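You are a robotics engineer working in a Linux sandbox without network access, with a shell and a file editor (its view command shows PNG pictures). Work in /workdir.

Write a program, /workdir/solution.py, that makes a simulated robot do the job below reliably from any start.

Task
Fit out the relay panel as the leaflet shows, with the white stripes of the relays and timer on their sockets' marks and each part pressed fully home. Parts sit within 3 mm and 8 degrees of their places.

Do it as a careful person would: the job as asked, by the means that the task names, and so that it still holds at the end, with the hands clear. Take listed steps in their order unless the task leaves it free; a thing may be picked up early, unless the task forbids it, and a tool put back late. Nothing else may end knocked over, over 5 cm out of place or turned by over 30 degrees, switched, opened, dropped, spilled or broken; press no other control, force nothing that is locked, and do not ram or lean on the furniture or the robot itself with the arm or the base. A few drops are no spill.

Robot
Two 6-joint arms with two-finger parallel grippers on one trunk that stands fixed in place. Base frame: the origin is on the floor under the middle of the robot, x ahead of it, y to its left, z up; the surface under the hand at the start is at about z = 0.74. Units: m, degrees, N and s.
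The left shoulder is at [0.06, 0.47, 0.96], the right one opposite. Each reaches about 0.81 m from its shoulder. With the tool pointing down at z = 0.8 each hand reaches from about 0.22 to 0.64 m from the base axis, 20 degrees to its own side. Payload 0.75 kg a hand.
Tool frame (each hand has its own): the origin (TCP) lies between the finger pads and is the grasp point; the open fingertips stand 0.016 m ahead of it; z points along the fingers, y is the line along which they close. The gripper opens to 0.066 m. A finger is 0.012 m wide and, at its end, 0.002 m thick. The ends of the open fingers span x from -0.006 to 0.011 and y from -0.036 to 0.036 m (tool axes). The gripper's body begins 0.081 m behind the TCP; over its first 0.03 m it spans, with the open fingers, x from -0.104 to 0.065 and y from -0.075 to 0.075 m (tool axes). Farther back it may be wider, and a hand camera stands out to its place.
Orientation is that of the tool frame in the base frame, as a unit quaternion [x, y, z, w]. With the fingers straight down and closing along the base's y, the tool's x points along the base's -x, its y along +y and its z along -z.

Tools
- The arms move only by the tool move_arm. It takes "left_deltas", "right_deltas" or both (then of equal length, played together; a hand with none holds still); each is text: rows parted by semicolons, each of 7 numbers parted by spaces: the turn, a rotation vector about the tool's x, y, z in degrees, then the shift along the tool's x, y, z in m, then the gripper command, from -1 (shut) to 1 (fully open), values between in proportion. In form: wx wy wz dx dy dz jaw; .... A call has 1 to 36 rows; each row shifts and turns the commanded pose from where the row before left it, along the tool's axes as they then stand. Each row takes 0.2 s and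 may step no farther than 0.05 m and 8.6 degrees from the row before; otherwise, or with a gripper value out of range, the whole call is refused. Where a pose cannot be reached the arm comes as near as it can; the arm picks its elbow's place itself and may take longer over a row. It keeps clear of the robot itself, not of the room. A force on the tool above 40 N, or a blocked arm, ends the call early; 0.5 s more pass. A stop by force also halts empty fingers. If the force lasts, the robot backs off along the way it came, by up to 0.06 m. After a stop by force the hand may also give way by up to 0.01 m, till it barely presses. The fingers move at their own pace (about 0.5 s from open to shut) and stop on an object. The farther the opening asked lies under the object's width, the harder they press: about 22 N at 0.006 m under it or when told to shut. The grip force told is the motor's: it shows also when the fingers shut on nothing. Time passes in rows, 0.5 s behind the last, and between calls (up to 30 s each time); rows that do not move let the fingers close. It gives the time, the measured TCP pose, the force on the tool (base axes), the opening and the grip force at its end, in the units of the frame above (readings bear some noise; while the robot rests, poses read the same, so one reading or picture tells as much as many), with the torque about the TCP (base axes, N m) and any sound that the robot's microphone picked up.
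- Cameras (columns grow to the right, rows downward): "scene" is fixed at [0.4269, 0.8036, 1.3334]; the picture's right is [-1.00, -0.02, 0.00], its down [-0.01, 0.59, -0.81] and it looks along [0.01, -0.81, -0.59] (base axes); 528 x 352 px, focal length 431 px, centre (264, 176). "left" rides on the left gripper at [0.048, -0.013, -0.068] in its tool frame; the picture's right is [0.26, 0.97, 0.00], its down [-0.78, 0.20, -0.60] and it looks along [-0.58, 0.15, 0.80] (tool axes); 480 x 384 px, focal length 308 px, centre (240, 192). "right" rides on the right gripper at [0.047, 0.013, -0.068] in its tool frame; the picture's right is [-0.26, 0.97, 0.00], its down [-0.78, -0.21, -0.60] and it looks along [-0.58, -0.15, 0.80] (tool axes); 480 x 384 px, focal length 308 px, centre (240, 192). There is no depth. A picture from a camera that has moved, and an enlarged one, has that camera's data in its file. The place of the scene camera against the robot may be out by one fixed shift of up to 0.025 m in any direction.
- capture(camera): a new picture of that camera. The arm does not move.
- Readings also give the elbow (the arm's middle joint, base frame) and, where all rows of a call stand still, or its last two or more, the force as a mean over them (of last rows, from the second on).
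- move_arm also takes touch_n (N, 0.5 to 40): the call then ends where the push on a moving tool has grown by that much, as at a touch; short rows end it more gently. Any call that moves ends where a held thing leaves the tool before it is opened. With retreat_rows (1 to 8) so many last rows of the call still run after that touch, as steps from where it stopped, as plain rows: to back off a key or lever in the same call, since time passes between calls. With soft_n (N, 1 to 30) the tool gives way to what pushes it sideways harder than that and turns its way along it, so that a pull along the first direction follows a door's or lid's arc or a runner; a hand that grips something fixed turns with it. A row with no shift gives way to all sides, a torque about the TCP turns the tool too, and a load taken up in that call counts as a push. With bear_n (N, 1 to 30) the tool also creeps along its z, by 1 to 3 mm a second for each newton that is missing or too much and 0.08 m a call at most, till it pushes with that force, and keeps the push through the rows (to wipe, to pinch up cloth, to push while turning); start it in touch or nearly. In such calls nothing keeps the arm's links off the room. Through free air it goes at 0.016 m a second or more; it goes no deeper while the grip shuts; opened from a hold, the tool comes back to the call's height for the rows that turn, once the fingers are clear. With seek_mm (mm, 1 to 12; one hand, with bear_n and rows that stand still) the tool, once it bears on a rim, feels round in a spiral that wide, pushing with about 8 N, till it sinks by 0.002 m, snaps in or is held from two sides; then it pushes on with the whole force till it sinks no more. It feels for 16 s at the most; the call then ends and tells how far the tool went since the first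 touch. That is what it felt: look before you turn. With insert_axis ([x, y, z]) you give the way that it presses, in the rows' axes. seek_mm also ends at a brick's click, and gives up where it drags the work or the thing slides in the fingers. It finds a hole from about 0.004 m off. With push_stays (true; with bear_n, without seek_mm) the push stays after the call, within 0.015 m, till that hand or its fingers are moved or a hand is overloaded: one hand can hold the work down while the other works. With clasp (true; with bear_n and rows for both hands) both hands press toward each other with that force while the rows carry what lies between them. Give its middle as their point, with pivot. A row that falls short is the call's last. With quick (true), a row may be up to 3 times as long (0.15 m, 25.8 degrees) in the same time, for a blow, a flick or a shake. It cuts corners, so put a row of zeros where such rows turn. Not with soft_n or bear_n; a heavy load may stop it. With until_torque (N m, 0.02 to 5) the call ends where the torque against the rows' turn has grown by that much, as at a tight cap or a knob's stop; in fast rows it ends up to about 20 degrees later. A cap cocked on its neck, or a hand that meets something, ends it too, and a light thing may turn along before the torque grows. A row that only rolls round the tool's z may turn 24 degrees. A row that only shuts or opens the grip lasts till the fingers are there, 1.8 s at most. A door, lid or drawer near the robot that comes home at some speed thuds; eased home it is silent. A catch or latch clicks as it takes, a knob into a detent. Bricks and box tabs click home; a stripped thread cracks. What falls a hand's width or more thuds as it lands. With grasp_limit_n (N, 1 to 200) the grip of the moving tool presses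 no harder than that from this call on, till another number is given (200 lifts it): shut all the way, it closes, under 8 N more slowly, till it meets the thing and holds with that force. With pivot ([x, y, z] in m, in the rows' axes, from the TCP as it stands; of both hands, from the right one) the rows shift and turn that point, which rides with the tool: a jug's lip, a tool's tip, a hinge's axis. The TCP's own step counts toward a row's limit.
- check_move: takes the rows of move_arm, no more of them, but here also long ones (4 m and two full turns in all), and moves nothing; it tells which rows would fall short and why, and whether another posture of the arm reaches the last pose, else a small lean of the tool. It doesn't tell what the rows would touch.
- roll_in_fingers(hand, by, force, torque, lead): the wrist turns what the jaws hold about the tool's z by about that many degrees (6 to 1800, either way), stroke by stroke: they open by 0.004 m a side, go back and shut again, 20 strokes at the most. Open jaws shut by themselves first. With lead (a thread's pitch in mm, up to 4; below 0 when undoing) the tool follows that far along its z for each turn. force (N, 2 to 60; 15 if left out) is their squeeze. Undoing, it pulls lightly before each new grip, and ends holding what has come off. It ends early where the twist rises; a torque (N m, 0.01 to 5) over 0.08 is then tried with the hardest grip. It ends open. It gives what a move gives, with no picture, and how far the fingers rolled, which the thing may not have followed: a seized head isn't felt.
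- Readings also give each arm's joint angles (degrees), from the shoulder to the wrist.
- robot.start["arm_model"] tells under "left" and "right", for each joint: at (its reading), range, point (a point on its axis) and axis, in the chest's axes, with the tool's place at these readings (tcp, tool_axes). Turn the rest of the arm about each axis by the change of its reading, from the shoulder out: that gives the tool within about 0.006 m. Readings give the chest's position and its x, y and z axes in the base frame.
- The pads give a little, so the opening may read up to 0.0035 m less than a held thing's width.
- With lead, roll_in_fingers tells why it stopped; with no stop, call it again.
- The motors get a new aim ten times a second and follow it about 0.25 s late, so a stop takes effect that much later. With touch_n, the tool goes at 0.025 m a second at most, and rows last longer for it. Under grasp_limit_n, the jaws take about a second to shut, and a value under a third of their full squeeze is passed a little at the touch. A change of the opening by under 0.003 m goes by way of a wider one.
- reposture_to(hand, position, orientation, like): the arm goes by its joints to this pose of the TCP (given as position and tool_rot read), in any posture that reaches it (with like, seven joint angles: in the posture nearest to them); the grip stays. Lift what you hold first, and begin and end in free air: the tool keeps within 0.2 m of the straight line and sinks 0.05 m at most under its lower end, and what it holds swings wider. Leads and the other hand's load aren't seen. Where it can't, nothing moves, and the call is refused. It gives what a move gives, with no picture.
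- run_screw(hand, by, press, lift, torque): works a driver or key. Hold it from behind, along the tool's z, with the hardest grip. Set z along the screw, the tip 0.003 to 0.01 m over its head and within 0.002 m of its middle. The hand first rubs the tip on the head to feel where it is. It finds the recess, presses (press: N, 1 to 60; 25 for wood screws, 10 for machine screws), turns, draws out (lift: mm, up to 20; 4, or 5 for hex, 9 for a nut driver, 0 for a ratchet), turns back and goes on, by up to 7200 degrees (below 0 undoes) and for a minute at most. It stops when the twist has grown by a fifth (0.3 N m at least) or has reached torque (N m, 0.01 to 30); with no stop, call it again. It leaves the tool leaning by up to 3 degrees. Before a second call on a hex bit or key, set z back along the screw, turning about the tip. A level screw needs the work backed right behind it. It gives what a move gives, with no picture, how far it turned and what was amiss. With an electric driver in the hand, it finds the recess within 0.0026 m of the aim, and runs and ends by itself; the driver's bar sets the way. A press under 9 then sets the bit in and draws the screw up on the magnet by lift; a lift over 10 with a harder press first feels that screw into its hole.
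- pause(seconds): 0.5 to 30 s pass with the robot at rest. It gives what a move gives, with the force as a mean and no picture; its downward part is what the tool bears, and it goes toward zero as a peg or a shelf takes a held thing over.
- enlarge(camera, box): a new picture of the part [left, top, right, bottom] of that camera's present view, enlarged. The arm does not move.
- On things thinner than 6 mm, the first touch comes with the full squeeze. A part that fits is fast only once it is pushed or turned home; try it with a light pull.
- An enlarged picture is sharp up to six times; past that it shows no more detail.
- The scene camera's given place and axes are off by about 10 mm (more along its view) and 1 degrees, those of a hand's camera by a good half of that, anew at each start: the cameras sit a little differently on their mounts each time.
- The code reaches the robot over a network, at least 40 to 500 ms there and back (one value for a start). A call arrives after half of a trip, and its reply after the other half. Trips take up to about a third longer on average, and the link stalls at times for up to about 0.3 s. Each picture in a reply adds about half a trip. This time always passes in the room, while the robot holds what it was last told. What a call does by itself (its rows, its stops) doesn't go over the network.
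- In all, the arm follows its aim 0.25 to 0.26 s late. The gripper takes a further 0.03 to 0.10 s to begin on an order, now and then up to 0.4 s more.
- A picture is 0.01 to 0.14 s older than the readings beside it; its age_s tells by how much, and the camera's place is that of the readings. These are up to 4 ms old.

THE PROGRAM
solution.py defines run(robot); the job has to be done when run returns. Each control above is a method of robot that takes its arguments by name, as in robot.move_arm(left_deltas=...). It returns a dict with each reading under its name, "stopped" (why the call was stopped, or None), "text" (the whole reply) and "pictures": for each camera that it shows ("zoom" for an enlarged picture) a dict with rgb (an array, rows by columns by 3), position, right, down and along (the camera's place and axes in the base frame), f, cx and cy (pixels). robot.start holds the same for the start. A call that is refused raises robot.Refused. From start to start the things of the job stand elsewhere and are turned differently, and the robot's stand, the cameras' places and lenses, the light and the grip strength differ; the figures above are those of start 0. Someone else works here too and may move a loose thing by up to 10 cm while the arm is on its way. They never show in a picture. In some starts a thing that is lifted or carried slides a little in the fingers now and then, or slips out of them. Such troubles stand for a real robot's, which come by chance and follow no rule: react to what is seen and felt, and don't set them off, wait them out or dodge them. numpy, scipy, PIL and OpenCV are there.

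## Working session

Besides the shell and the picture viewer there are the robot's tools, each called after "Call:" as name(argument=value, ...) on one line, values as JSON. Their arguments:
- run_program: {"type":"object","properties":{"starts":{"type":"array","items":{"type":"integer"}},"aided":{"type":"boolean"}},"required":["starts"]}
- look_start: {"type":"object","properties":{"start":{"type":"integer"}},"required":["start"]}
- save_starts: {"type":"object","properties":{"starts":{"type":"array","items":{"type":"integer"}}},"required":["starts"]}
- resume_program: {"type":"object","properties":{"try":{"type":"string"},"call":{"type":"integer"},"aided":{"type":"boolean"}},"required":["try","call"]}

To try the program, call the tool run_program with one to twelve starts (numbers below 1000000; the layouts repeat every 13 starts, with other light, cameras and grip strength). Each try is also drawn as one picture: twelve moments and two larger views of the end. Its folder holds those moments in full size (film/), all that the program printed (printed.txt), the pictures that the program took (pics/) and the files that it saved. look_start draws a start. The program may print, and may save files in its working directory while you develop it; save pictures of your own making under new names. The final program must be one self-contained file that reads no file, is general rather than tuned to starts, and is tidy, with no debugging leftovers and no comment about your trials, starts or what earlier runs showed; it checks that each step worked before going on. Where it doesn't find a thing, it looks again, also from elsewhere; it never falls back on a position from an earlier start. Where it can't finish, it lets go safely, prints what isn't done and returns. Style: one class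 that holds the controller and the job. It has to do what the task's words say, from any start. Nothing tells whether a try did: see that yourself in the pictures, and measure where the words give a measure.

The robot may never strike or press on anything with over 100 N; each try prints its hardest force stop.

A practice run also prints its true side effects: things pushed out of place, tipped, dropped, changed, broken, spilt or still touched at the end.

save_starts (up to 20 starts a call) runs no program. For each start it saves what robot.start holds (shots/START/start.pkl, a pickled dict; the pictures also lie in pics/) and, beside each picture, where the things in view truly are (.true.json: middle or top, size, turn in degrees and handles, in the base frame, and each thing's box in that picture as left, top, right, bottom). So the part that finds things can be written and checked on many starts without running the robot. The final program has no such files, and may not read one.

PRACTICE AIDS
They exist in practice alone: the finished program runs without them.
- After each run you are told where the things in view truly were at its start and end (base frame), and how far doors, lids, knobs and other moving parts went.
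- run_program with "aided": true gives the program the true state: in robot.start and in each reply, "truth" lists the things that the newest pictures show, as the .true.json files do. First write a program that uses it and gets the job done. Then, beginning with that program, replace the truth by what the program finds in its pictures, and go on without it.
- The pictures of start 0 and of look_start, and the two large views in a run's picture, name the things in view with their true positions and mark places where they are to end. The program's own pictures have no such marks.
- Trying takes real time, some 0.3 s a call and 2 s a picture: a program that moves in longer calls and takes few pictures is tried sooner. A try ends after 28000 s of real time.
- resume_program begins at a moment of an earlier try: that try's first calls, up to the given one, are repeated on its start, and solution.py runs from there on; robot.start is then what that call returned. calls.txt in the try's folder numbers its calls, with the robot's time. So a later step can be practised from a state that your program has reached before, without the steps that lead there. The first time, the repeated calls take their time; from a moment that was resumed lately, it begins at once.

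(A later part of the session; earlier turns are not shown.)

```bash
cd /workdir && cat src/d_arm.py src/e_plan.py src/e_find.py
```

```text
# ---------------------------------------------------------------- the arms' geometry

SIDE = {"left": 1, "right": -1}
SHOULDER = {hand: np.array([0.06, 0.47 * side, 0.96]) for hand, side in SIDE.items()}
ELBOW_AHEAD, UPPER_ARM, FOREARM, HAND = 0.0595, 0.3, 0.3, 0.1997
STRETCH = 0.602
FULL_OPENING = 0.066
PARKED = np.array([0.0, -35, 115, 0, 90, 0])
FRICTION = np.array([0.2, 0.7, 0.45, 0.2, 0.35, 0.35])


def forward(hand, angles):
    """Tool pose for joint angles in degrees."""
    waist, shoulder, elbow, twist, wrist, roll = np.moveaxis(angles, -1, 0)
    return (shift(*SHOULDER[hand]) @ turn("z", waist) @ turn("y", shoulder) @ shift(ELBOW_AHEAD, 0, UPPER_ARM)
            @ turn("y", elbow) @ shift(z=FOREARM) @ turn("z", twist) @ turn("y", wrist) @ turn("z", roll)
            @ shift(z=HAND))


def wrist_of(hand, tool):
    return tool[..., :3, 3] - HAND * tool[..., :3, 2] - SHOULDER[hand]


def joints(hand, tool):
    """Joint angles for a tool pose; a pose out of reach is drawn toward the shoulder."""
    x, y, z = np.moveaxis(wrist_of(hand, tool), -1, 0)
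    out = np.minimum(np.hypot(x, y), np.sqrt(np.maximum(STRETCH ** 2 - z ** 2, 0)))
    upper, kink = np.hypot(ELBOW_AHEAD, UPPER_ARM), np.arctan2(ELBOW_AHEAD, UPPER_ARM)
    bend = np.arccos(np.clip((out ** 2 + z ** 2 - upper ** 2 - FOREARM ** 2) / (2 * upper * FOREARM), -1, 1))
    lean = np.arctan2(out, z) - np.arctan2(FOREARM * np.sin(bend), upper + FOREARM * np.cos(bend))
    waist = np.arctan2(y, x)
    forearm = turn("z", np.degrees(waist)) @ turn("y", np.degrees(lean + bend))
    rest = np.swapaxes(forearm, -1, -2) @ tool
    return np.degrees(np.stack([waist, lean - kink, bend + kink, np.arctan2(rest[..., 1, 2], rest[..., 0, 2]),
                                np.arccos(np.clip(rest[..., 2, 2], -1, 1)),
                                np.arctan2(rest[..., 2, 1], -rest[..., 2, 0])], -1))


def strain(hand, tool):
    """How near a pose takes the arm to its limits: 0 is easy, infinite is out of reach."""
    waist, _, elbow, twist, wrist, roll = np.abs(np.moveaxis(joints(hand, tool), -1, 0))
    near = np.array([ramp(norm(wrist_of(hand, tool)), 0.54, 0.595), ramp(elbow, 130, 150), ramp(waist, 90, 110),
                     ramp(twist, 60, 120), ramp(wrist, 35, 14), ramp(wrist, 105, 120), ramp(roll, 150, 168)])
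    return np.where(near.max(0) < 1, (near ** 2).sum(0), np.inf)


def droop(angles):
    """How far gravity pulls each joint past its command."""
    shoulder, elbow, _, wrist = np.moveaxis(np.radians(angles[..., 1:5]), -1, 0)
    reach = np.stack([np.sin(shoulder + 0.2), np.sin(shoulder + elbow), np.sin(shoulder + elbow + wrist)], -1)
    return reach @ np.array([[0, 0.7, 0, 0, 0, 0], [0, 0.4, 0.4, 0, 0, 0], [0, 0.1, 0.1, 0, 0.1, 0]])


def between(a, b, shares):
    """Poses along the straight way from a to b."""
    return a @ nudge(offset(a, b) * np.asarray(shares)[:, None])


def paced(path, stride):
    """Picks the rows of a move from a finely divided path, so that it starts and ends gently."""
    steps = offset(path[:-1], path[1:])
    along = np.r_[0, np.cumsum(np.maximum(norm(steps[:, :3]) / stride, norm(steps[:, 3:]) / np.radians(7.5)))]
    count = int(along[-1]) + 4
    pace = np.minimum(np.minimum(np.arange(1, count + 1) / 2, np.arange(count, 0, -1) / 4), 1)
    place = np.interp(np.cumsum(pace) / pace.sum() * along[-1], along, np.arange(len(path)))
    index = np.minimum(place.astype(int), len(steps) - 1)
    return path[index] @ nudge(steps[index] * (place - index)[:, None])


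def hand_points(opening):
    """Points on the fingers and, with some room to spare, round the gripper, its camera and the wrist."""
    def grid(x0, x1, y0, y1, z, step):
        xs, ys = (np.linspace(a, b, int((b - a) / step) + 2) for a, b in ((x0, x1), (y0, y1)))
        return [(x, y, z) for x in xs for y in ys]

    levels, spans = (-72, -47, -28, 17), ((-33, -33, -19, -1), (33, 33, 18, 8), (0, 2, 4, 0), (36, 32, 23, 2))
    finger = np.array([point for z in (17, 14, 11, 8, 4, 0, -5, -10, -16, -22, -28, -37, -47, -60)
                       for point in grid(*(np.interp(z, levels, span) for span in spans), z, 10)])
    finger = finger * MM + [0, opening / 2, 0]
    body = (grid(-44, 30, -86, 86, -67, 13) + grid(-44, 30, -86, 86, -100, 22) + grid(42, 71, -30, 30, -63, 13)
            + grid(42, 71, -30, 30, -90, 15) + grid(-110, -50, -29, 29, -89, 15) + grid(-127, -60, -29, 29, -108, 20))
    for z in (-130, -165, -200, -235):
        body += grid(-48, 35, -40, 40, z, 28)
    return np.vstack([finger, finger * [1, -1, 1], np.array(body) * MM])


# ---------------------------------------------------------------- calibration

JOINT_DOUBT = [0.9, 0.5, 0.5, 3.0, 2.5, 3.0]
MOUNT_DOUBT = [0.15 * MM] * 3 + [np.radians(0.3)] * 3


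def panel_pose(errors):
    return shift(errors[0], errors[1], TABLE) @ turn("z", errors[2])


def arm_errors(errors, hand):
    """A hand's joint offsets and the nudge of its camera, out of all the calibrated numbers."""
    return errors[3:].reshape(2, 2, 6)[list(SIDE).index(hand)]


def calibrate(errors, mounts, sightings):
    """Finds the panel's place and the arms' errors that explain where the cameras saw the panel."""
    doubt = np.r_[1, 1, 30, (JOINT_DOUBT + MOUNT_DOUBT) * 2]
    stacks = {hand: [np.array(column) for column in zip(*seen)] for hand, seen in sightings.items() if seen}

    def misfits(guess):
        rows = []
        for hand, (angles, cameras, scales) in stacks.items():
            offsets, mount = arm_errors(guess, hand)
            expected = forward(hand, angles + offsets) @ nudge(mount) @ mounts[hand]
            rows.append(scales @ offset(expected, panel_pose(guess) @ cameras)[..., None])
        return np.concatenate(rows)[..., 0]

    for outlier in (1e6, 100, 20):
        now = misfits(errors)
        rates = np.array([(misfits(errors + step) - now).ravel() / 1e-4 for step in np.diag(doubt) * 1e-4])
        weighted = rates * np.repeat(1 / (1 + (now ** 2).sum(1) / outlier), 6)
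        errors = errors - doubt * np.linalg.solve(weighted @ rates.T + np.eye(len(doubt)),
                                                  weighted @ now.ravel() + errors / doubt)
    return errors


# ---------------------------------------------------------------- the height of things on the bench

CELL = 0.002
MAP_CORNER = np.array([0.15, -0.8])
MAP_SIZE = (420, 792)


def cells(points):
    return ((points[..., :2] - MAP_CORNER) / CELL)[..., ::-1]


def raise_map(heights, solids, frame):
    """Enters the solids, standing at this pose, in a map of heights."""
    for rings, _ in solids:
        rings = apply(frame, rings)
        normals, anchors = facets(rings)
        at = cells(rings.reshape(-1, 3))[:, ::-1]
        box = tuple(slice(*np.clip([int(low), int(high) + 2], 0, size))
                    for low, high, size in zip(at.min(0), at.max(0), MAP_SIZE))
        ground = np.moveaxis(np.mgrid[box], 0, -1) * CELL + MAP_CORNER
        rise = np.where(np.abs(normals[:, 2]) < 1e-6, 1e-6, normals[:, 2])
        level = ((normals * anchors).sum(1) - ground @ normals[:, :2].T) / rise
        top, bottom = level[..., rise > 0].min(-1), level[..., rise < 0].max(-1)
        heights[box] = np.maximum(heights[box], np.where(top > bottom, top, 0))
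    return heights


def padded(heights, margin):
    """The map with everything grown sideways by the margin."""
    size = 2 * round(margin / CELL) + 1
    return cv2.dilate(heights, cv2.getStructuringElement(cv2.MORPH_ELLIPSE, (size, size)))


def headroom(heights, frames, points):
    """How far the points stand above the map, at the least, for each of the poses."""
    placed = apply(frames, points)
    return (placed[..., 2] - np.maximum(lookup(heights, cells(placed)), TABLE)).min(-1)


# ---------------------------------------------------------------- where to look from

CAMERA = np.array([0.048, 0, -0.068])


def viewing_poses(hand, point, distance, slant):
    """Tool poses that show the point between the open fingers, `slant` degrees off the tool's axis."""
    bearing = np.degrees(np.arctan2(*(point - SHOULDER[hand])[1::-1]))
    lean, swing, roll = (grid.ravel() for grid in np.meshgrid(
        np.arange(-24, 61, 12), np.arange(-36, 37, 12), np.arange(-160, 161, 20)))
    ahead = CAMERA + distance * turn("y", -slant)[:3, 2]
    tools = (pose(at=point) @ turn("z", bearing) @ turn("y", 180 - lean) @ turn("x", swing) @ turn("z", roll)
             @ pose(at=-ahead))
    return tools[strain(hand, tools) < 0.8]


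def sight_lines(tools, point):
    return unit(apply(tools, CAMERA[None])[..., 0, :] - point)


def survey_poses(hand, panel):
    """Poses, high over the bench, that show a hand's side of the work place from several directions."""
    side, chosen = SIDE[hand], []
    for x, y, toward in ((0, 0, (0, 0.7)), (0, 0, (-0.7, 0)), (-0.16, 0.02, (0, 0)), (-0.16, 0.18, (0, -0.3)),
                         (-0.16, 0.33, (0, 0.1)), (-0.12, 0.2, (0.4, 0.3)), (0, 0.17, (0, 0)), (0, 0.33, (-0.3, -0.4)),
                         (0.13, 0.3, (0, 0)), (0.13, 0.18, (-0.2, 0.6)), (0.14, 0.05, (0, 0)),
                         (0.13, 0.2, (-0.7, -0.2))):
        point = apply(panel, np.array([[x, y * side, 0]]))[0]
        tools = np.concatenate([viewing_poses(hand, point, distance, 21) for distance in (0.35, 0.4)])
        tools = tools[tools[:, 2, 3] > np.where(tools[:, 0, 3] > panel[0, 3] + 0.06, 1.03, 0.98)]
        if len(tools):
            wanted = unit(np.array([toward[0], toward[1] * side, 1]))
            cost = norm(sight_lines(tools, point) - wanted) + 0.1 * strain(hand, tools)
            chosen.append(tools[np.argmin(cost + np.abs(joints(hand, tools)[:, 5]) / 1500)])
    return chosen


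# ---------------------------------------------------------------- finding the parts

LEVELS = np.array([1, 7, 13, 20, 28, 37, 48, 62, 80, 105, 140, 190, 270]) * MM
COARSE = 2
SIGNS = ("red", "green", "blue", "yellow", "orange", "grey", "black", "thing")
BENCH_EDGE = 0.23


def ground_plan(step=1):
    return np.moveaxis(np.mgrid[:MAP_SIZE[0]:step, :MAP_SIZE[1]:step], 0, -1) * CELL + MAP_CORNER


def cast_votes(views):
    """For points over the bench: the share of the views that show each colour there, and how many views do."""
    plan = ground_plan(COARSE)
    votes = np.zeros((len(LEVELS), *plan.shape[:2], len(SIGNS) + 1), np.uint16)
    for view in views:
        rgb = cv2.GaussianBlur(view["rgb"], (0, 0), 1.0)
        like = likeness(rgb)
        busy = cv2.morphologyEx(rgb, cv2.MORPH_GRADIENT, np.ones((5, 5))).max(2) / (rgb.max(2) + 40.0)
        like["thing"] = 1 - (like["mat"] + like["wood"] * (1 - like["yellow"]) * (1 - like["orange"])) * ramp(
            busy, 0.24, 0.12)
        layers = np.dstack([like[name] for name in SIGNS] + [view["free"]]) * view["free"][..., None] * 100
        layers = [np.ascontiguousarray(three, np.uint8) for three in np.dsplit(layers, 3)]
        for level, tally in zip(LEVELS, votes):
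            to_bench = np.array([[0, CELL * COARSE, MAP_CORNER[0]], [CELL * COARSE, 0, MAP_CORNER[1]],
                                 [0, 0, TABLE + level], [0, 0, 1]])
            if view["camera"][2, 3] > TABLE + level + 0.02:
                warp = lens(view) @ inverse(view["camera"])[:3] @ to_bench
                tally += np.dstack([cv2.warpPerspective(three, warp, plan.shape[1::-1], flags=cv2.WARP_INVERSE_MAP)
                                    for three in layers])
    seen = votes[..., -1] / np.float32(100)
    return {name: votes[..., k] / (100 * seen + 1e-3) for k, name in enumerate(SIGNS)}, seen


def clutter_of(shares, seen):
    """Map of how high things may stand, where no bare bench was seen.

    The tall things, the leaflets, lean away from the robot, and nothing stands close before the robot.
    """
    filled = np.cumprod((shares["thing"] > 0.75) | (seen < 1), 0).sum(0)
    heights = np.where(filled > 0, LEVELS[np.minimum(filled, len(LEVELS) - 1)], 0).astype(np.float32)
    heights[ground_plan(COARSE)[..., 0] < np.where(seen[0] < 3, 0.34, BENCH_EDGE + 0.02)] = 0
    heights = cv2.morphologyEx(heights, cv2.MORPH_OPEN, np.ones((3, 3)))
    heights = cv2.morphologyEx(heights, cv2.MORPH_CLOSE, np.ones((3, 3)))
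    for before, row in zip(heights, heights[1:]):
        np.minimum(row, np.maximum(before, 0.04) + 1.8 * CELL * COARSE, out=row)
    return TABLE + cv2.resize(heights, MAP_SIZE[::-1], interpolation=cv2.INTER_NEAREST)


def sites_of(shares, seen, fixed):
    """For each colour, places where something stands that is neither fixed nor large; the likeliest first."""
    plan, low = ground_plan(COARSE), LEVELS < 0.07
    large = cv2.blur(np.where(seen[0] < 1, 1, shares["thing"][0]), (21, 21)) > 0.8
    large = cv2.dilate(large.astype(np.uint8), np.ones((11, 11))) & (padded(fixed, 0.05)[::COARSE, ::COARSE] <= TABLE)
    above = TABLE + LEVELS[low, None, None] > padded(fixed, 0.006)[::COARSE, ::COARSE] + 0.005
    weight = above * (large == 0) * (plan[..., 0] > BENCH_EDGE) * seen[low] / (seen[low] + 1) * (seen[low] > 1.5)
    sites = {}
    for name, share in shares.items():
        share = share[low] * shares["thing"][low]
        share = weight * np.array([cv2.GaussianBlur(one, (0, 0), 1.2) - 0.6 * cv2.blur(one, (25, 25)) for one in share])
        most = share.max(0)
        peaks = np.argwhere((most == cv2.dilate(most, np.ones((13, 13)))) & (most > 0.14))
        sites[name] = [np.r_[plan[row, column], TABLE + LEVELS[share[:, row, column].argmax()]]
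                       for row, column in sorted(peaks, key=lambda cell: -most[tuple(cell)])[:40]]
    return sites


def attitudes(kind, leaning):
    """The ways in which a part may rest on a level surface, or else lean on something."""
    shape, quarters = kind["shape"], turn("z", np.arange(0, 360 if kind["colour"] == "grey" else 180, 90))
    if shape == "fuse":
        ways = turn("y", np.array([-30, -15, 15, 30, 90] if leaning else [0]))
    elif leaning:
        ways = combined(turn("y", np.array([-120, -105, -90, -75, -60, -42, -20, 20, 42, 60, 75, 90, 105, 120])),
                        turn("z", np.arange(0, 90 if shape == "relay" else 180, 22.5)))
    else:
        ways = np.concatenate([quarters[::2], turn("y", [180]), combined(turn("y", np.array([-90, 90])), quarters)])
    return combined(turn("z", np.arange(0, 180, 12)), ways, pose(at=-kind["middle"]))


def lowest(kind, frames):
    return apply(frames, kind["fine"]["corners"])[..., 2].min(-1)


def best_views(views, site, count):
    """The views that show a place nearest, most fully and from different sides."""
    around = site + 0.03 * turn("z", np.arange(0, 360, 45))[:, :3, 0]
    eyes = np.array([view["camera"][:3, 3] - site for view in views])
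    shown = np.array([lookup(view["free"], pixels(view, around)).mean() for view in views])
    worth = (shown > 0.5) * shown ** 2 * unit(eyes)[:, 2] * np.minimum([v["f"] for v in views] / norm(eyes), 1500)
    chosen = []
    while len(chosen) < count and worth.max() > 100:
        best = worth.argmax()
        chosen.append(views[best])
        worth = worth * (0.6 + 0.4 * ramp(norm(unit(eyes) - unit(eyes[best])), 0, 0.5))
        worth[best] = 0
    return chosen


def stripe_evidence(frame, views):
    """For each quarter turn of a relay, how much the views speak for its white mark and stripe being there."""
    spots = np.array([(-12.5, 0, 51)] + [(-16.8, 0, z) for z in (2.5, 12, 22, 32, 42)]) * MM
    normals = np.array([(0, 0, 4.0)] + [(-1, 0, 0)] * 5)
    spots = (spots[:, None] + np.array([-9, -6.5, -1.2, 1.2, 6.5, 9])[:, None] * [0, MM, 0]).reshape(-1, 3)
    frames, evidence = frame @ turn("z", np.arange(0, 360, 90)), np.zeros(4)
    for view in views:
        at = pixels(view, apply(frames, spots)).reshape(4, -1, 3, 2, 2)
        left, middle, right = np.moveaxis(lookup(view["rgb"], at).min(-1).mean(-1), -1, 0)
        eyes = apply(inverse(frames), view["camera"][None, :3, 3])
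        sharpness = (unit(eyes) * unit(normals)).sum(-1) * view["f"] / norm(eyes)
        weight = ramp(sharpness, 150, 900) * ramp((unit(eyes) * unit(normals)).sum(-1), 0.2, 0.45) * norm(normals)
        contrast = (middle - np.maximum(left, right)) / (middle + 30)
        evidence += (weight * lookup(view["free"], at).min((-1, -2)) * (contrast.clip(0, 0.25) - 0.07)).sum(1)
    return evidence


def stripe_side(frame, views):
    """The relay's pose with its stripe on the likeliest side, and by how much that side leads."""
    evidence = stripe_evidence(frame, views)
    return frame @ turn("z", 90 * evidence.argmax()), np.diff(np.sort(evidence))[-1]


def grade(kind, frame, views):
    """How well the views show the part at this pose: edges and colours, from 0 to about 1."""
    model, marks = kind["fine"], []
    for view in views:
        eye = (inverse(frame) @ view["camera"])[:3, 3]
        facing = (unit(eye - model["spots"]) * model["spot_normals"]).sum(1)
        index = np.flatnonzero(facing > 0.1)
        index = index[~hidden(model, eye, model["spots"][index])]
        at = pixels(view, apply(frame, model["spots"][index]))
        weight, like = facing[index] * lookup(view["free"], at), likeness(lookup(view["rgb"], at))
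        width = max(0.6 * MM * view["f"] / norm(eye), 0.6)
        edges = find_edges(kind["rough"], frame, view, 2.5 * width)
        if edges and weight.sum() > 0.4 * facing[index].sum():
            groups = [weight * (model["colours"][index] == name) for name in like]
            shares = [group @ like[name] / (group.sum() + 1e-9) for name, group in zip(like, groups)]
            colour = np.exp(np.average(np.log(np.add(shares, 0.1)), weights=np.sum(groups, 1) ** 0.7))
            marks.append((colour, misfit(kind["rough"], frame, view, edges, width)[1].mean()))
    return np.mean(marks, 0) if marks else np.zeros(2)


def examine(kind, site, views, fixed, leaning, reach=0.02):
    """The best fit of a part of this kind near a site."""
    views = best_views(views, site, 5)
    if not views:
        return None
    ways = attitudes(kind, leaning)
    near = fixed[norm(ground_plan() - site[:2]) < 0.03]
    floors = np.arange(near.min(), np.percentile(near, 70) + 0.003, 0.008)[:2 if leaning else 4]
    frames = combined(shift(*site[:2], floors), shift(z=-lowest(kind, ways)) @ ways)
    scores, frames = search(kind["rough"], frames, views[:4], np.r_[site[:2], floors[0] + 0.02], reach, 0.0018)
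    fits, starts = [], []
    for frame in frames[np.argsort(-scores)[:40]]:
        if len(starts) < 3 and all(norm(apply(frame, kind["rough"]["spots"]).mean(0) - mean) + 0.02 * norm(
                frame[:3, 2] - axis) > 0.006 for mean, axis in starts):
            starts.append((apply(frame, kind["rough"]["spots"]).mean(0), frame[:3, 2]))
            frame = refine(kind["rough"], frame, views, (2.5, 1.5, 0.8), stiffness(3, 5))[0]
            if kind["shape"] == "relay":
                frame = stripe_side(frame, views)[0]
            marks = grade(kind, frame, views)
            fits.append({"kind": kind, "pose": frame, "grade": marks[0] * (marks[1] - 0.2) * 2, "marks": marks})
    return max(fits, key=lambda fit: fit["grade"])
```

```bash
cd /workdir && cat src/g_control.py; for f in u rep build x_base x_close x_fine t_votes surv; do echo "#### $f"; cat dev/$f.py; done
```

```text
# ---------------------------------------------------------------- the controller and the job

class PanelFitter:
    """Drives the two arms and fits out the panel."""

    def __init__(self, robot):
        self.robot = robot
        self.reading = robot.start
        self.aim = {hand: self.read_pose(hand) for hand in SIDE}
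        self.jaws = {hand: FULL_OPENING for hand in SIDE}
        self.aim_known = {hand: False for hand in SIDE}
        self.told_mounts = {hand: inverse(self.aim[hand]) @ camera_of(robot.start["pictures"][hand])
                            for hand in SIDE}
        self.mounts = dict(self.told_mounts)
        self.errors = np.zeros(27)
        self.sightings = {hand: [] for hand in SIDE}
        self.station = make_model(STATION, 3)
        self.ground = np.full(MAP_SIZE, TABLE + 0.2, np.float32)
        self.parts = []
        self.held = None

    # ------------------------------------------------------------ moving

    @property
    def panel(self):
        return panel_pose(self.errors)

    def read_pose(self, hand):
        return pose(Rotation.from_quat(self.reading[hand + "_tool_rot"]).as_matrix(),
                    self.reading[hand + "_position"])

    def true_angles(self, hand, told):
        return joints(hand, told) + arm_errors(self.errors, hand)[0]

    def tool(self, hand):
        """Where the tool truly is."""
        return forward(hand, self.true_angles(hand, self.read_pose(hand)))

    def order_for(self, hand, tool, lead=0):
        """The command that brings the tool to a true pose."""
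        angles = joints(hand, tool)
        return forward(hand, angles - arm_errors(self.errors, hand)[0] - droop(angles) + lead)

    def play(self, hand, orders, **options):
        """Sends commanded poses as rows; tells whether all of them ran."""
        for first in range(0, len(orders), 36):
            chunk = np.array([self.aim[hand], *orders[first:first + 36]])
            steps = offset(chunk[:-1], chunk[1:])
            jaw = np.full(len(steps), 2 * self.jaws[hand] / FULL_OPENING - 1)
            rows = np.c_[np.degrees(steps[:, 3:]), steps[:, :3], jaw]
            text = "; ".join(" ".join(f"{value:.6f}" for value in row) for row in rows)
            self.reading = self.robot.move_arm(**{hand + "_deltas": text}, **options)
            self.aim[hand] = chunk[-1]
            if self.reading["stopped"] or "bear_n" in options:
                self.aim[hand], self.aim_known[hand] = self.order_for(hand, self.tool(hand)), False
            if self.reading["stopped"]:
                return False
        return True

    def renew_aim(self, hand):
        """After a stop the commanded pose isn't known; this sets it anew, in free air."""
        if self.aim_known[hand]:
            return
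        order = self.order_for(hand, self.tool(hand))
        try:
            self.reading = self.robot.reposture_to(
                hand=hand, position=order[:3, 3].tolist(), like=self.reading[hand + "_joint angles"],
                orientation=Rotation.from_matrix(order[:3, :3]).as_quat().tolist())
            self.aim_known[hand] = True
        except self.robot.Refused:
            pass
        self.aim[hand] = order

    def set_jaws(self, hand, opening, **options):
        self.jaws[hand] = min(opening, FULL_OPENING)
        self.play(hand, [self.aim[hand]] * 3, **options)

    def heights(self, but=None):
        """Map of all that stands on the bench."""
        heights = self.ground.copy()
        for part in self.parts:
            if part is not but and part is not self.held:
                raise_map(heights, part["kind"]["solids"], part["pose"])
        return heights

    def travel(self, hand, goal, gap=0.02):
        """Takes the tool to a true pose: up as far as needed, across by the joints, and down."""
        self.renew_aim(hand)
        start, shares = self.tool(hand), np.linspace(0, 1, 50)
        points = hand_points(max(self.jaws[hand], self.reading[hand + "_opening"]))
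        if self.held:
            points = np.vstack([points, apply(self.held["in_hand"], self.held["kind"]["rough"]["points"])])
        first, last = joints(hand, np.array([start, goal]))
        across = forward(hand, first + (last - first) * shares[:, None])
        lift = shift(z=max(gap - headroom(padded(self.heights(), 0.016), across, points).min(), 0))
        path = np.concatenate([between(start, lift @ start, shares), lift @ across,
                               between(lift @ goal, goal, shares)])
        return self.play(hand, list(paced(self.order_for(hand, path), 0.04)) + [self.order_for(hand, goal)] * 2)

    def settle(self, hand, goal, within, tries, way=-UP):
        """Brings the tool to a true pose, always from the same side, so that friction acts alike each time.

        Gives the lead of the joints with which the tool then goes on along the way.
        """
        behind = pose(at=-0.008 * way) @ goal
        sense = np.sign(joints(hand, goal) - joints(hand, behind))
        lead = sense * FRICTION
        for attempt in range(tries):
            self.play(hand, [self.order_for(hand, behind, lead - 2.4 * sense * FRICTION)] * 2
                      + list(self.order_for(hand, between(behind, goal, [-0.5, 0.2, 0.7, 1, 1]), lead)))
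            tool = self.tool(hand)
            miss = tool[:3, 3] - goal[:3, 3]
            self.note("settle", miss * 1e3, offset(goal, tool)[3:] * 57.3, joints(hand, goal) - joints(hand, tool))
            if norm(miss - 0.6 * way * (miss @ way)) < within or attempt == tries - 1:
                break
            lead = lead + (joints(hand, goal) - joints(hand, tool)) * (0.6 if attempt else 1)
        return lead

    def park(self, hand):
        if np.abs(joints(hand, self.aim[hand]) - PARKED)[:3].max() > 10:
            self.travel(hand, forward(hand, PARKED))

    # ------------------------------------------------------------ looking

    def look(self, hand, at=None, zoom=2):
        """Takes a picture, enlarged round a point if one is given, and leaves out the fingers."""
        if at is None:
            picture = self.robot.capture(camera=hand)["pictures"][hand]
        else:
            whole = make_view(self.robot.start["pictures"][hand], self.tool(hand) @ self.mounts[hand])
            size = np.array(whole["free"].shape[::-1])
            corner = np.clip(pixels(whole, at[None])[0] - size / zoom / 2, 0, size - size / zoom)
            box = [int(value) for value in (*corner, *(corner.astype(int) + size / zoom))]
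            picture = self.robot.enlarge(camera=hand, box=box)["pictures"]["zoom"]
        told = camera_of(picture) @ inverse(self.told_mounts[hand])
        view = {**make_view(picture, self.mounts[hand]), "hand": hand, "told": told}
        fingers = finger_solids(self.reading[hand + "_opening"])
        return self.placed(without(view, silhouette(view, fingers, np.eye(4), view["f"] / 80)))

    def placed(self, view):
        """The view with its camera where the present calibration puts it."""
        hand = view["hand"]
        tool = forward(hand, self.true_angles(hand, view["told"]))
        return {**view, "tool": tool, "camera": tool @ nudge(arm_errors(self.errors, hand)[1]) @ self.mounts[hand]}

    def sight_panel(self, view):
        """Finds the panel in a view and improves the calibration by it; tells whether it was found."""
        hand, rough = view["hand"], rough_panel()
        known, seen = any(self.sightings.values()), len(self.sightings[hand])
        guess = self.panel if known else shift(0.5, 0, TABLE)
        if known and lookup(view["free"], pixels(view, apply(guess, rough["spots"]))).mean() < 0.25:
            return False
        if seen < 6:
            yaws, reach = (np.arange(-9, 10, 3), 0.06) if known else (np.arange(-180, 180, 4), 0.3)
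            scores, poses = search(rough, guess @ turn("z", yaws), [view], guess[:3, 3], reach, 0.005)
            guess = poses[scores.argmax()]
        blurs = (6, 4, 2.5, 1.5, 0.7, 0.3)[2 * (seen >= 6):]
        found, information, support = refine(self.station, guess, [view], blurs, stiffness(20, 4))
        self.note("sight", hand, support, offset(self.panel, found) * ([1e3] * 3 + [57.3] * 3))
        if support < 0.55:
            return False
        camera = inverse(found) @ view["camera"]
        change = carried(inverse(camera))
        spread = change @ np.linalg.inv(information / 20 + stiffness(50, 10)) @ change.T
        scale = np.linalg.cholesky(np.linalg.inv(spread + np.linalg.inv(stiffness(0.4, 0.1)))).T
        self.sightings[hand].append((joints(hand, view["told"]), camera, scale))
        self.errors = calibrate(self.errors, self.mounts, self.sightings)
        return True

    def find_panel(self):
        """Measures the cameras' mounts, finds the panel and calibrates each arm on it; gives the views."""
        views = []
        for hand in SIDE:
            self.park(hand)
        for hand, side in SIDE.items():
            best = 0
            for reach, bearing, roll in ((0.42, 55, 0), (0.42, 33, 0), (0.3, 45, 0), (0.42, 70, 0)):
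                self.travel(hand, shift(*SHOULDER[hand][:2], 1.03) @ turn("z", -side * bearing) @ shift(reach)
                            @ turn("y", 180) @ turn("z", side * roll))
                if best < 0.7:
                    picture = self.robot.capture(camera=hand)["pictures"][hand]
                    mount, support = find_mount(make_view(picture, self.told_mounts[hand]),
                                                self.reading[hand + "_opening"])
                    if support > best:
                        self.mounts[hand], best = mount, support
                views.append(self.look(hand))
                self.sight_panel(views[-1])
                if len(self.sightings[hand]) >= 2:
                    break
            if not self.sightings[hand]:
                return []
            for tool in survey_poses(hand, self.panel):
                self.travel(hand, tool)
                views.append(self.look(hand))
                self.sight_panel(views[-1])
            self.park(hand)
        return [self.placed(view) for view in views]

    def note(self, *words):
        pass
#### u
import os; os.environ['OPENBLAS_NUM_THREADS']='1'
import sys,pickle,time,glob
from PIL import Image
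for _f in sorted(glob.glob('/workdir/src/*.py')): exec(compile(open(_f).read(),_f,'exec'))
np.set_printoptions(precision=2,suppress=True,linewidth=170)
U=np.array([1e3]*3+[57.3]*3)
def draw(view,items,scale=1,box=None,col=(255,0,255)):
    im=cv2.resize(view['rgb'],None,fx=scale,fy=scale,interpolation=cv2.INTER_CUBIC)
    fr=cv2.resize(view['free'],im.shape[1::-1],interpolation=cv2.INTER_NEAREST);im[fr==0]=im[fr==0]//2+np.uint8([50,0,0])
    for model,T in items:
        M=inverse(view['camera'])@T;idx=visible_edges(model,inverse(M)[:3,3]);Y=apply(M,model['points'][idx])
        for u,v in (project(view,Y[Y[:,2]>0.01])+0.5)*scale-0.5:
            if abs(u)<1e4 and abs(v)<1e4: cv2.circle(im,(int(u*16),int(v*16)),10,col,-1,cv2.LINE_AA,4)
    if box is not None: im=im[int(box[1]*scale):int(box[3]*scale),int(box[0]*scale):int(box[2]*scale)]
    return im
def crop(view,p,half=0.05,n=200):
    Y=apply(inverse(view['camera']),np.array([p]))[0];c=project(view,Y);k=n/2/(half*view['f']/Y[2])
    A=np.array([[k,0,n/2-k*c[0]],[0,k,n/2-k*c[1]]])
    return dict(rgb=cv2.warpAffine(view['rgb'],A,(n,n),flags=cv2.INTER_CUBIC),free=cv2.warpAffine(view['free'],A,(n,n),flags=cv2.INTER_NEAREST),camera=view['camera'],f=view['f']*k,centre=A@np.r_[view['centre'],1])
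def sheet(ims,cols,out='/workdir/view/a.png',labels=None):
    h,w=ims[0].shape[:2];S=np.zeros((-(-len(ims)//cols)*h,cols*w,3),np.uint8)
    for i,im in enumerate(ims):
        im=np.ascontiguousarray(im if im.shape[:2]==(h,w) else cv2.resize(im,(w,h)))
        if labels:
            for c,t in(((0,0,0),3),((255,255,0),1)): cv2.putText(im,str(labels[i]),(2,12),0,.42,c,t,cv2.LINE_AA)
        S[i//cols*h:i//cols*h+h,i%cols*w:i%cols*w+w]=im
    Image.fromarray(S).save(out)
def nominal(start,h):
    m=start['arm_model'][h];u,_,vt=np.linalg.svd(np.array(m['tool_axes']).T)
    return inverse(pose(u@vt,np.array(m['tcp'])+[0,0,.96]))@camera_of(start['pictures'][h])
def kind_named(n):
    if 'timer' in n: return kind_of('relay','grey')
    if 'fuse cover' in n: return kind_of('cover','grey')
    for s in('fuse','plug','relay'):
        if n.endswith(s): return kind_of(s,n.split()[0])
def truths(P,T):
    d=P[:3,3]-[round((P[0,3]-.03)/.05)*.05+.03,round((P[1,3]-.01)/.05)*.05+.01,.74];out=[]
    for t in T:
        if kind_named(t['name']) and not any(norm(t['centre']+d-o[1])<.01 for o in out): out.append((kind_named(t['name']),t['centre']+d,t))
    return out
#### rep
"""replace(file, name, text): swaps a top-level def or a method by name"""
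import re
def put(p,text):
    p='/workdir/src/'+p;s=open(p).read()
    ind=re.match(r'\n*( *)',text).group(1)
    for chunk in re.split(r'\n+(?=%sdef )'%ind,text.strip('\n')):
        name=re.match(r' *def (\w+)',chunk).group(1)
        m=re.search(r'^%sdef %s\(.*?(?=\n+%s[^ \n]|\n*\Z)'%(ind,name,' {0,%d}'%len(ind)),s,re.S|re.M)
        s=s[:m.start()]+chunk+s[m.end():] if m else s.rstrip('\n')+('\n\n' if ind else '\n\n\n')+chunk+'\n'
    open(p,'w').write(s)
def sub(p,*pairs):
    p='/workdir/src/'+p if '/' not in p else p;s=open(p).read()
    for a,b in zip(pairs[::2],pairs[1::2]):
        assert a in s,a
        s=s.replace(a,b)
    open(p,'w').write(s)
#### build
import glob,sys
s=''.join(open(f).read() for f in sorted(glob.glob('/workdir/src/*.py')))
open('/workdir/dev/lib.py','w').write(s)
if sys.argv[1:]: s="import os; os.environ['OPENBLAS_NUM_THREADS']='1'\n"+s
for f in sys.argv[1:]: s+='\n\n'+open(f).read()
open('/workdir/solution.py','w').write(s)
#### x_base
import pickle,time,traceback
np.set_printoptions(precision=2,suppress=True,linewidth=200)
U=np.array([1e3]*3+[57.3]*3)
class Dev(PanelFitter):
    def __init__(s,robot):
        s.logf=open('log.txt','w');s.views=[];s.moves=[];s.truth={};s.tag=''
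        class R:
            def __getattr__(_,n):
                f=getattr(robot,n)
                if n not in('capture','enlarge'): return f
                def g(**k):
                    r=f(**k);t=r.get('truth') or [];s.now=t['things'] if isinstance(t,dict) else t
                    for t in s.now:
                        if 'centre' in t: s.truth[t['name'],tuple(np.round(t['centre'],2))]=t
                    return r
                return g
        super().__init__(R())
    def note(s,*w): print('%.0f'%s.reading['time'],*['%.3f'%x if isinstance(x,(float,np.floating)) else x for x in w],file=s.logf,flush=True)
    def look(s,*a,**k):
        v=super().look(*a,**k);v['tag']=s.tag;v['truth']=s.now;v['n']=len(s.views);s.views.append(v);return v
    def play(s,h,o,**k):
        a=s.aim[h];r=super().play(h,o,**k);s.moves.append((h,np.array([a,*o]),s.read_pose(h),s.aim_known[h]))
        if s.reading['stopped']: s.note('STOPPED',s.reading['stopped'])
        return r
    def dump(s): pickle.dump(dict(views=[s.placed(v) for v in s.views],panel=s.panel,truth=s.truth,moves=s.moves,errors=s.errors,sightings=s.sightings,mounts=s.mounts),open('data.pkl','wb'))
#### x_close
def run(robot):
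    s=Dev(robot);s.tag='survey';s.find_panel();s.note(s.errors*1);s.ground[:]=TABLE+.075
    T=list(s.truth.values());rng=np.random.default_rng(1)
    x,y=s.panel[:2,3];s.ground[int((x+.23-.15)/CELL):]=1.0;s.ground[:,int((y+.42+.8)/CELL):]=.89;s.ground[:,:max(int((y-.45+.8)/CELL),0)]=.9
    for h in SIDE:
        done=[]
        for t in T:
            p=np.array(t['centre'])
            if not any(k in t['name'] for k in('relay','timer','fuse','plug')) or 'leaflet' in t['name'] or (p[1]>0)!=(h=='left') or any(norm(p-d)<.01 for d in done): continue
            done.append(p);c=viewing_poses(h,p,.19,14);c=c[headroom(s.ground,c,hand_points(.066))>.02];L=[]
            for k in range(3):
                if not len(c): break
                d=sight_lines(c,p);cost=np.abs(joints(h,c)-joints(h,s.tool(h))).max(1)/300+(1-d[:,2])*(2 if not L else .3)
                for l in L: cost+=np.maximum(.8-norm(d-l),0)*2
                i=cost.argmin();L.append(d[i]);s.travel(h,c[i]);s.tag=(t['name'],tuple(p),t.get('yaw'),t.get('tilt'));s.look(h,p,2.4)
        for k in range(5):
            p=apply(s.panel,np.array([[rng.uniform(-.06,.05),rng.uniform(-.1,.1),.02]]))[0];c=viewing_poses(h,p,.18,14);c=c[headroom(s.ground,c,hand_points(.066))>.015]
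            if not len(c): continue
            g=c[rng.integers(len(c))];s.travel(h,shift(z=.01)@g);s.note('goal',joints(h,g));s.settle(h,g,0,5);s.tag='panel';s.sight_panel(s.look(h))
        s.park(h)
    s.note(s.errors[:2]*1e3,s.errors);s.dump()
#### x_fine
def run(robot):
    s=Dev(robot);h='left';rng=np.random.default_rng(0);s.park('right');s.ground[:]=TABLE+.075
    for q in([-45,50,45,5,60,-20],[-44,30,75,15,65,80]):
        g=forward(h,np.array(q,float));g[2,3]=.88;s.travel(h,g);o=s.aim[h];q=joints(h,o);A=turn('z',q[0])[:3,:3];s.note(q)
        sense=np.sign(q-joints(h,shift(z=.008)@o))
        for style in 'EABCDFG':
            out=[];dq=[]
            for k in range(8):
                d=rng.uniform(-.0015,.0015,3)*(style!='E');G=pose(at=d)@o;up=lambda z,lead=0:forward(h,joints(h,shift(z=z*MM)@G)+lead);back=pose(at=A@[-.008,-.004,.022])@G;L=-2.4*sense*FRICTION
                path={'A':[up(8,L)]*2+[up(12),up(6.4),up(2.4),G,G],'B':[back]*2+[up(18),up(10),up(3),G,G],'C':[back]*2+[up(z) for z in(18,14,11,8,6,4,2.5,1.5,.7,0,0)],
                      'D':[up(8,L)]*2+[up(8*t,L*t) for t in(.8,.6,.45,.3,.2,.1,0,0)],'F':[up(8,L*1.5)]*2+[up(4,L*.75)]*2+[G,G],'G':[back]*2+[up(14)]*2+[up(6)]*3+[G,G,G]}[style.replace('E','A')]
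                s.play(h,path);T=s.read_pose(h);out.append(np.r_[(T[:3,3]-G[:3,3])@A*1e3,offset(G,T)[3:]*57.3]);dq.append(joints(h,T)-joints(h,G))
            s.note(style,np.mean(out,0),np.std(out,0),np.std(dq,0))
#### t_votes
from u import *
ims=[]
for k in sys.argv[1:]:
    P,V,T=pickle.load(open(f'sv/{k}.pkl','rb'));t=time.time();sh,seen=cast_votes(V);cl=clutter_of(sh,seen);fx=raise_map(np.full(MAP_SIZE,TABLE,np.float32),STATION,P)
    S=sites_of(sh,seen,fx);print(k,'%.1f'%(time.time()-t),{c:len(s) for c,s in S.items()})
    for kd,p,t in truths(P,T):
        d=norm(np.array(S[kd['colour']]+[[0,0,0]])[:,:2]-p[:2]);print(' ',kd['colour'][:3]+kd['shape'][0].upper(),d.argmin(),'%.0f'%(d.min()*1e3),'/',(e:=norm(np.array(S['thing'])[:,:2]-p[:2])).argmin(),'%.0f'%(e.min()*1e3),end=';')
    print();im=cv2.applyColorMap((np.sqrt((cl-TABLE).clip(0)/.27)*255).astype(np.uint8),cv2.COLORMAP_BONE)//2+60
    for c,col in zip(SIGNS,[(255,0,0),(0,255,0),(0,0,255),(255,255,0),(255,128,0),(255,255,255),(0,0,0),(255,0,255)]):
        for s in S[c]: cv2.circle(im,tuple(cells(s).astype(int).tolist()),*((6,col,1) if c=='thing' else (3,col,-1)))
    ims.append(im)
sheet(ims,2)
#### surv
import json,pickle,sys
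import numpy as np
from PIL import Image
for s in range(13):
    seen={}
    for c in ['scene','left','right']:
        for t in json.load(open(f'shots/{s}/pics/000_{c}.true.json'))['things']:
            seen[(t['name'],tuple(t.get('centre',t.get('top',[]))))]=t
    d=pickle.load(open(f'shots/{s}/start.pkl','rb'))
    print('== start',s,d['pictures']['scene']['position'],d['pictures']['scene']['f'],d['pictures']['left']['f'],d['left_position'],d['right_position'])
    for k,t in sorted(seen.items()):
        print('  ',t['name'],t.get('centre'),t.get('size') if 'relay' not in t['name'] and 'fuse' not in t['name'] and 'plug' not in t['name'] else '', t.get('yaw'),t.get('tilt'),t.get('foot_top_z'))
```

View /workdir/start0/pics/000_scene.png

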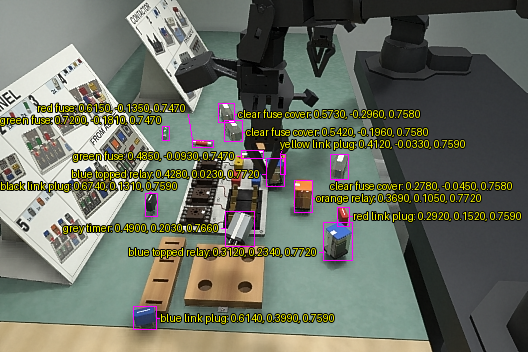

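```bash
cd /workdir && cat > dev/surv2.py <<'E'
import json
for s in range(13):
    seen={}
    for c in ['scene','left','right']:
        for t in json.load(open(f'/workdir/shots/{s}/pics/000_{c}.true.json'))['things']:
            seen[(t['name'],tuple(t.get('centre',t.get('top',[]))))]=t
    o=[]
    for k,t in sorted(seen.items()):
        n=t['name'];c=t.get('centre')
        if c is None: continue
        if n=='relay panel' or 'panel' in n and 'leaflet' not in n: o.insert(0,'PANEL %d,%d'%(c[0]*1e3,c[1]*1e3))
        elif any(w in n for w in('relay','timer','fuse','plug')) and 'leaflet' not in n:
            o.append('%s %d,%d,%d%s'%({'clear fuse cover':'C','grey timer':'T'}.get(n,n[:3]+n.split()[-1][0].upper()),c[0]*1e3,c[1]*1e3,round(c[2]*1e3-740),(' t%d'%t['tilt'] if t.get('tilt',0)>3 else '')))
    print(s,'; '.join(o))
E
python3 dev/surv2.py; python3 - <<'E'
import json
d=json.load(open('/workdir/shots/0/pics/000_scene.true.json'))
print({k:v for k,v in d.items() if k!='things'})
for t in d['things']: print(t)
E
```

```text
0 blaP 674,131,19; bluP 614,399,19; bluR 312,234,32; bluR 428,23,32; C 278,-45,18; C 542,-196,18; C 573,-296,18; greF 485,-93,7 t169; greF 720,-181,7; T 490,203,26 t59; oraR 369,105,32; redF 615,-135,7; redP 292,152,19; yelP 412,-33,19
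1 blaP 429,46,11 t90; bluP 682,188,19; bluR 389,-57,16 t90; bluR 421,-1,32; C 315,-221,18; C 555,-215,18; C 616,-342,18; greF 375,-405,7; greF 448,-204,7 t101; T 529,112,34; oraR 371,242,16 t90; redF 568,-445,7; redP 666,-129,19; yelP 636,98,6 t90
2 blaP 609,295,19; bluP 478,316,19; bluR 698,194,32; bluR 717,364,32; C 328,94,18; C 377,-150,18; C 658,66,18; greF 491,-79,15 t11; greF 658,-86,7; T 351,212,34; oraR 637,227,32; redF 604,-207,7; redP 359,354,19; yelP 412,280,19
3 blaP 300,162,19; bluP 692,398,19; bluR 296,331,16 t90; bluR 397,281,16 t90; C 296,-130,18; C 407,-300,18; C 543,-98,18; greF 354,38,7; greF 387,117,7; T 475,213,28 t69; oraR 679,340,32; redF 377,-42,7; redP 541,206,19; yelP 660,125,19
4 blaP 660,308,6 t90; bluP 659,174,19; bluR 387,117,16 t90; bluR 633,-3,32; C 307,-199,18; C 338,4,18; C 412,-296,18; greF 556,-106,7 t151; greF 569,-213,7; T 348,241,34; oraR 320,307,32; redF 309,-120,7; redP 417,376,19; yelP 714,347,19
5 blaP 353,222,19; bluP 446,204,19; bluR 322,125,32; bluR 397,390,32; C 544,-256,18; C 562,-179,18; C 641,-79,18; greF 564,-107,7; greF 648,-148,7; T 688,125,16 t90; oraR 354,22,32; redF 428,-45,12 t19; redP 618,214,22 t6; yelP 383,144,19
6 blaP 386,246,19; bluP 336,241,19; bluR 321,126,32; bluR 588,105,32; C 288,-37,18; C 526,-168,18; C 610,-56,18; greF 328,19,7 t118; greF 346,-219,7; T 628,178,16 t90; oraR 661,422,32; redF 451,102,15 t25; redP 757,284,19; yelP 380,146,19
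7 blaP 492,127,19; bluP 309,71,19; bluR 630,146,32; bluR 632,73,32; C 302,-468,18; C 530,-510,18; C 615,-354,18; greF 353,-236,7; greF 459,-538,7; T 547,-60,30 t55; oraR 619,-57,32; redF 624,-114,7; redP 347,-69,19; yelP 539,-372,19
8 blaP 485,215,19; bluP 309,333,19; bluR 582,69,32; bluR 602,-68,32; C 326,-47,18; C 341,-259,18; C 637,-150,18; greF 369,211,7 t162; greF 526,-250,7; T 330,59,34; oraR 612,234,32; redF 275,-170,7; redP 621,160,19; yelP 396,374,19
9 blaP 665,-154,19; bluP 514,12,9 t74; bluR 397,-61,32; bluR 517,228,16 t90; C 391,-279,18; C 546,-463,18; C 611,-329,18; greF 386,-424,7; greF 427,-147,12 t12; T 574,23,28 t77; oraR 346,77,32; redF 291,-246,7; redP 309,-133,19; yelP 349,-82,19
10 blaP 634,-39,19; bluP 300,169,19; bluR 411,63,32; bluR 705,198,32; C 357,-78,18; C 506,-325,18; C 631,-271,18; greF 311,-441,7; greF 609,-378,7; T 316,65,34; oraR 637,74,32; redF 359,-325,7; redP 617,135,19; yelP 587,-122,19
11 blaP 481,-7,19; bluP 722,298,19; bluR 350,154,32; bluR 476,66,32; C 446,-260,18; C 454,-384,18; C 637,-188,18; greF 407,-166,7; greF 539,-129,7 t79; T 652,376,16 t90; oraR 544,375,16 t90; redF 587,-295,7; redP 436,300,19; yelP 654,-140,19
12 blaP 312,66,19; bluP 465,150,19; bluR 363,265,32; bluR 469,212,37; C 331,-315,18; C 407,15,18; C 645,-261,18; greF 583,-335,7; greF 604,-155,7; T 631,119,34; oraR 545,375,16 t90; redF 397,-136,7; redP 670,293,19; yelP 652,-127,19
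{'time_s': 0.0}
{'name': 'blue topped relay', 'centre': [0.428, 0.023, 0.772], 'size': [0.033, 0.033, 0.065], 'yaw': 10.0, 'tilt': 0, 'foot_top_z': [0.74, 0.805], 'box': [266, 158, 284, 186]}
{'name': 'orange relay', 'centre': [0.369, 0.105, 0.772], 'size': [0.033, 0.033, 0.065], 'yaw': 87.0, 'tilt': 0, 'foot_top_z': [0.74, 0.805], 'box': [294, 180, 312, 212]}
{'name': 'blue topped relay', 'centre': [0.312, 0.234, 0.772], 'size': [0.033, 0.033, 0.065], 'yaw': 125.0, 'tilt': 0, 'foot_top_z': [0.74, 0.805], 'box': [323, 222, 352, 260]}
{'name': 'grey timer', 'centre': [0.49, 0.203, 0.766], 'size': [0.033, 0.033, 0.069], 'yaw': 158.0, 'tilt': 59, 'foot_top_z': [0.733, 0.798], 'box': [225, 211, 254, 246]}
{'name': 'green fuse', 'centre': [0.485, -0.093, 0.747], 'size': [0.014, 0.051, 0.014], 'yaw': -71.0, 'tilt': 169, 'foot_top_z': [0.739, 0.755], 'box': [241, 150, 263, 158]}
{'name': 'green fuse', 'centre': [0.72, -0.181, 0.747], 'size': [0.014, 0.051, 0.014], 'yaw': -171.0, 'tilt': 0, 'foot_top_z': [0.74, 0.754], 'box': [162, 126, 169, 140]}
{'name': 'red fuse', 'centre': [0.615, -0.135, 0.747], 'size': [0.014, 0.051, 0.014], 'yaw': 81.0, 'tilt': 0, 'foot_top_z': [0.74, 0.754], 'box': [192, 140, 213, 147]}
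{'name': 'clear fuse cover', 'centre': [0.542, -0.196, 0.758], 'size': [0.028, 0.064, 0.036], 'yaw': 25.0, 'tilt': 0, 'foot_top_z': [0.74, 0.775], 'box': [224, 120, 242, 141]}
{'name': 'clear fuse cover', 'centre': [0.573, -0.296, 0.758], 'size': [0.028, 0.064, 0.036], 'yaw': -160.0, 'tilt': 0, 'foot_top_z': [0.74, 0.775], 'box': [218, 103, 234, 122]}
{'name': 'clear fuse cover', 'centre': [0.278, -0.045, 0.758], 'size': [0.028, 0.064, 0.036], 'yaw': -16.0, 'tilt': 0, 'foot_top_z': [0.74, 0.775], 'box': [330, 154, 348, 179]}
{'name': 'red link plug', 'centre': [0.292, 0.152, 0.759], 'size': [0.031, 0.013, 0.039], 'yaw': 100.0, 'tilt': 0, 'foot_top_z': [0.74, 0.779], 'box': [337, 207, 349, 226]}
{'name': 'yellow link plug', 'centre': [0.412, -0.033, 0.759], 'size': [0.031, 0.013, 0.039], 'yaw': 93.0, 'tilt': 0, 'foot_top_z': [0.74, 0.779], 'box': [280, 154, 285, 174]}
{'name': 'blue link plug', 'centre': [0.614, 0.399, 0.759], 'size': [0.031, 0.013, 0.039], 'yaw': -160.0, 'tilt': 0, 'foot_top_z': [0.74, 0.779], 'box': [133, 306, 156, 329]}
{'name': 'black link plug', 'centre': [0.674, 0.131, 0.759], 'size': [0.031, 0.013, 0.039], 'yaw': -94.0, 'tilt': 0, 'foot_top_z': [0.74, 0.779], 'box': [145, 193, 157, 216]}
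{'name': 'blue work shirt', 'centre': [0.517, 0.623, 0.784], 'corners': [[0.427, 0.694, 0.743], [0.452, 0.475, 0.747], [0.602, 0.522, 0.742], [0.58, 0.698, 0.801]], 'top_z': 0.884, 'own_corners': [[0.423, 0.615, 0.744], [0.527, 0.642, 0.742], [0.436, 0.494, 0.752], [0.448, 0.682, 0.741]], 'lies_open': 0.12, 'neck': [0.627, 0.591, 0.744]}
{'name': 'new blue coil', 'centre': [0.485, -0.36, 0.753], 'size': [0.05, 0.044, 0.026], 'yaw': -82.0, 'tilt': 0, 'foot_top_z': [0.74, 0.766]}
```

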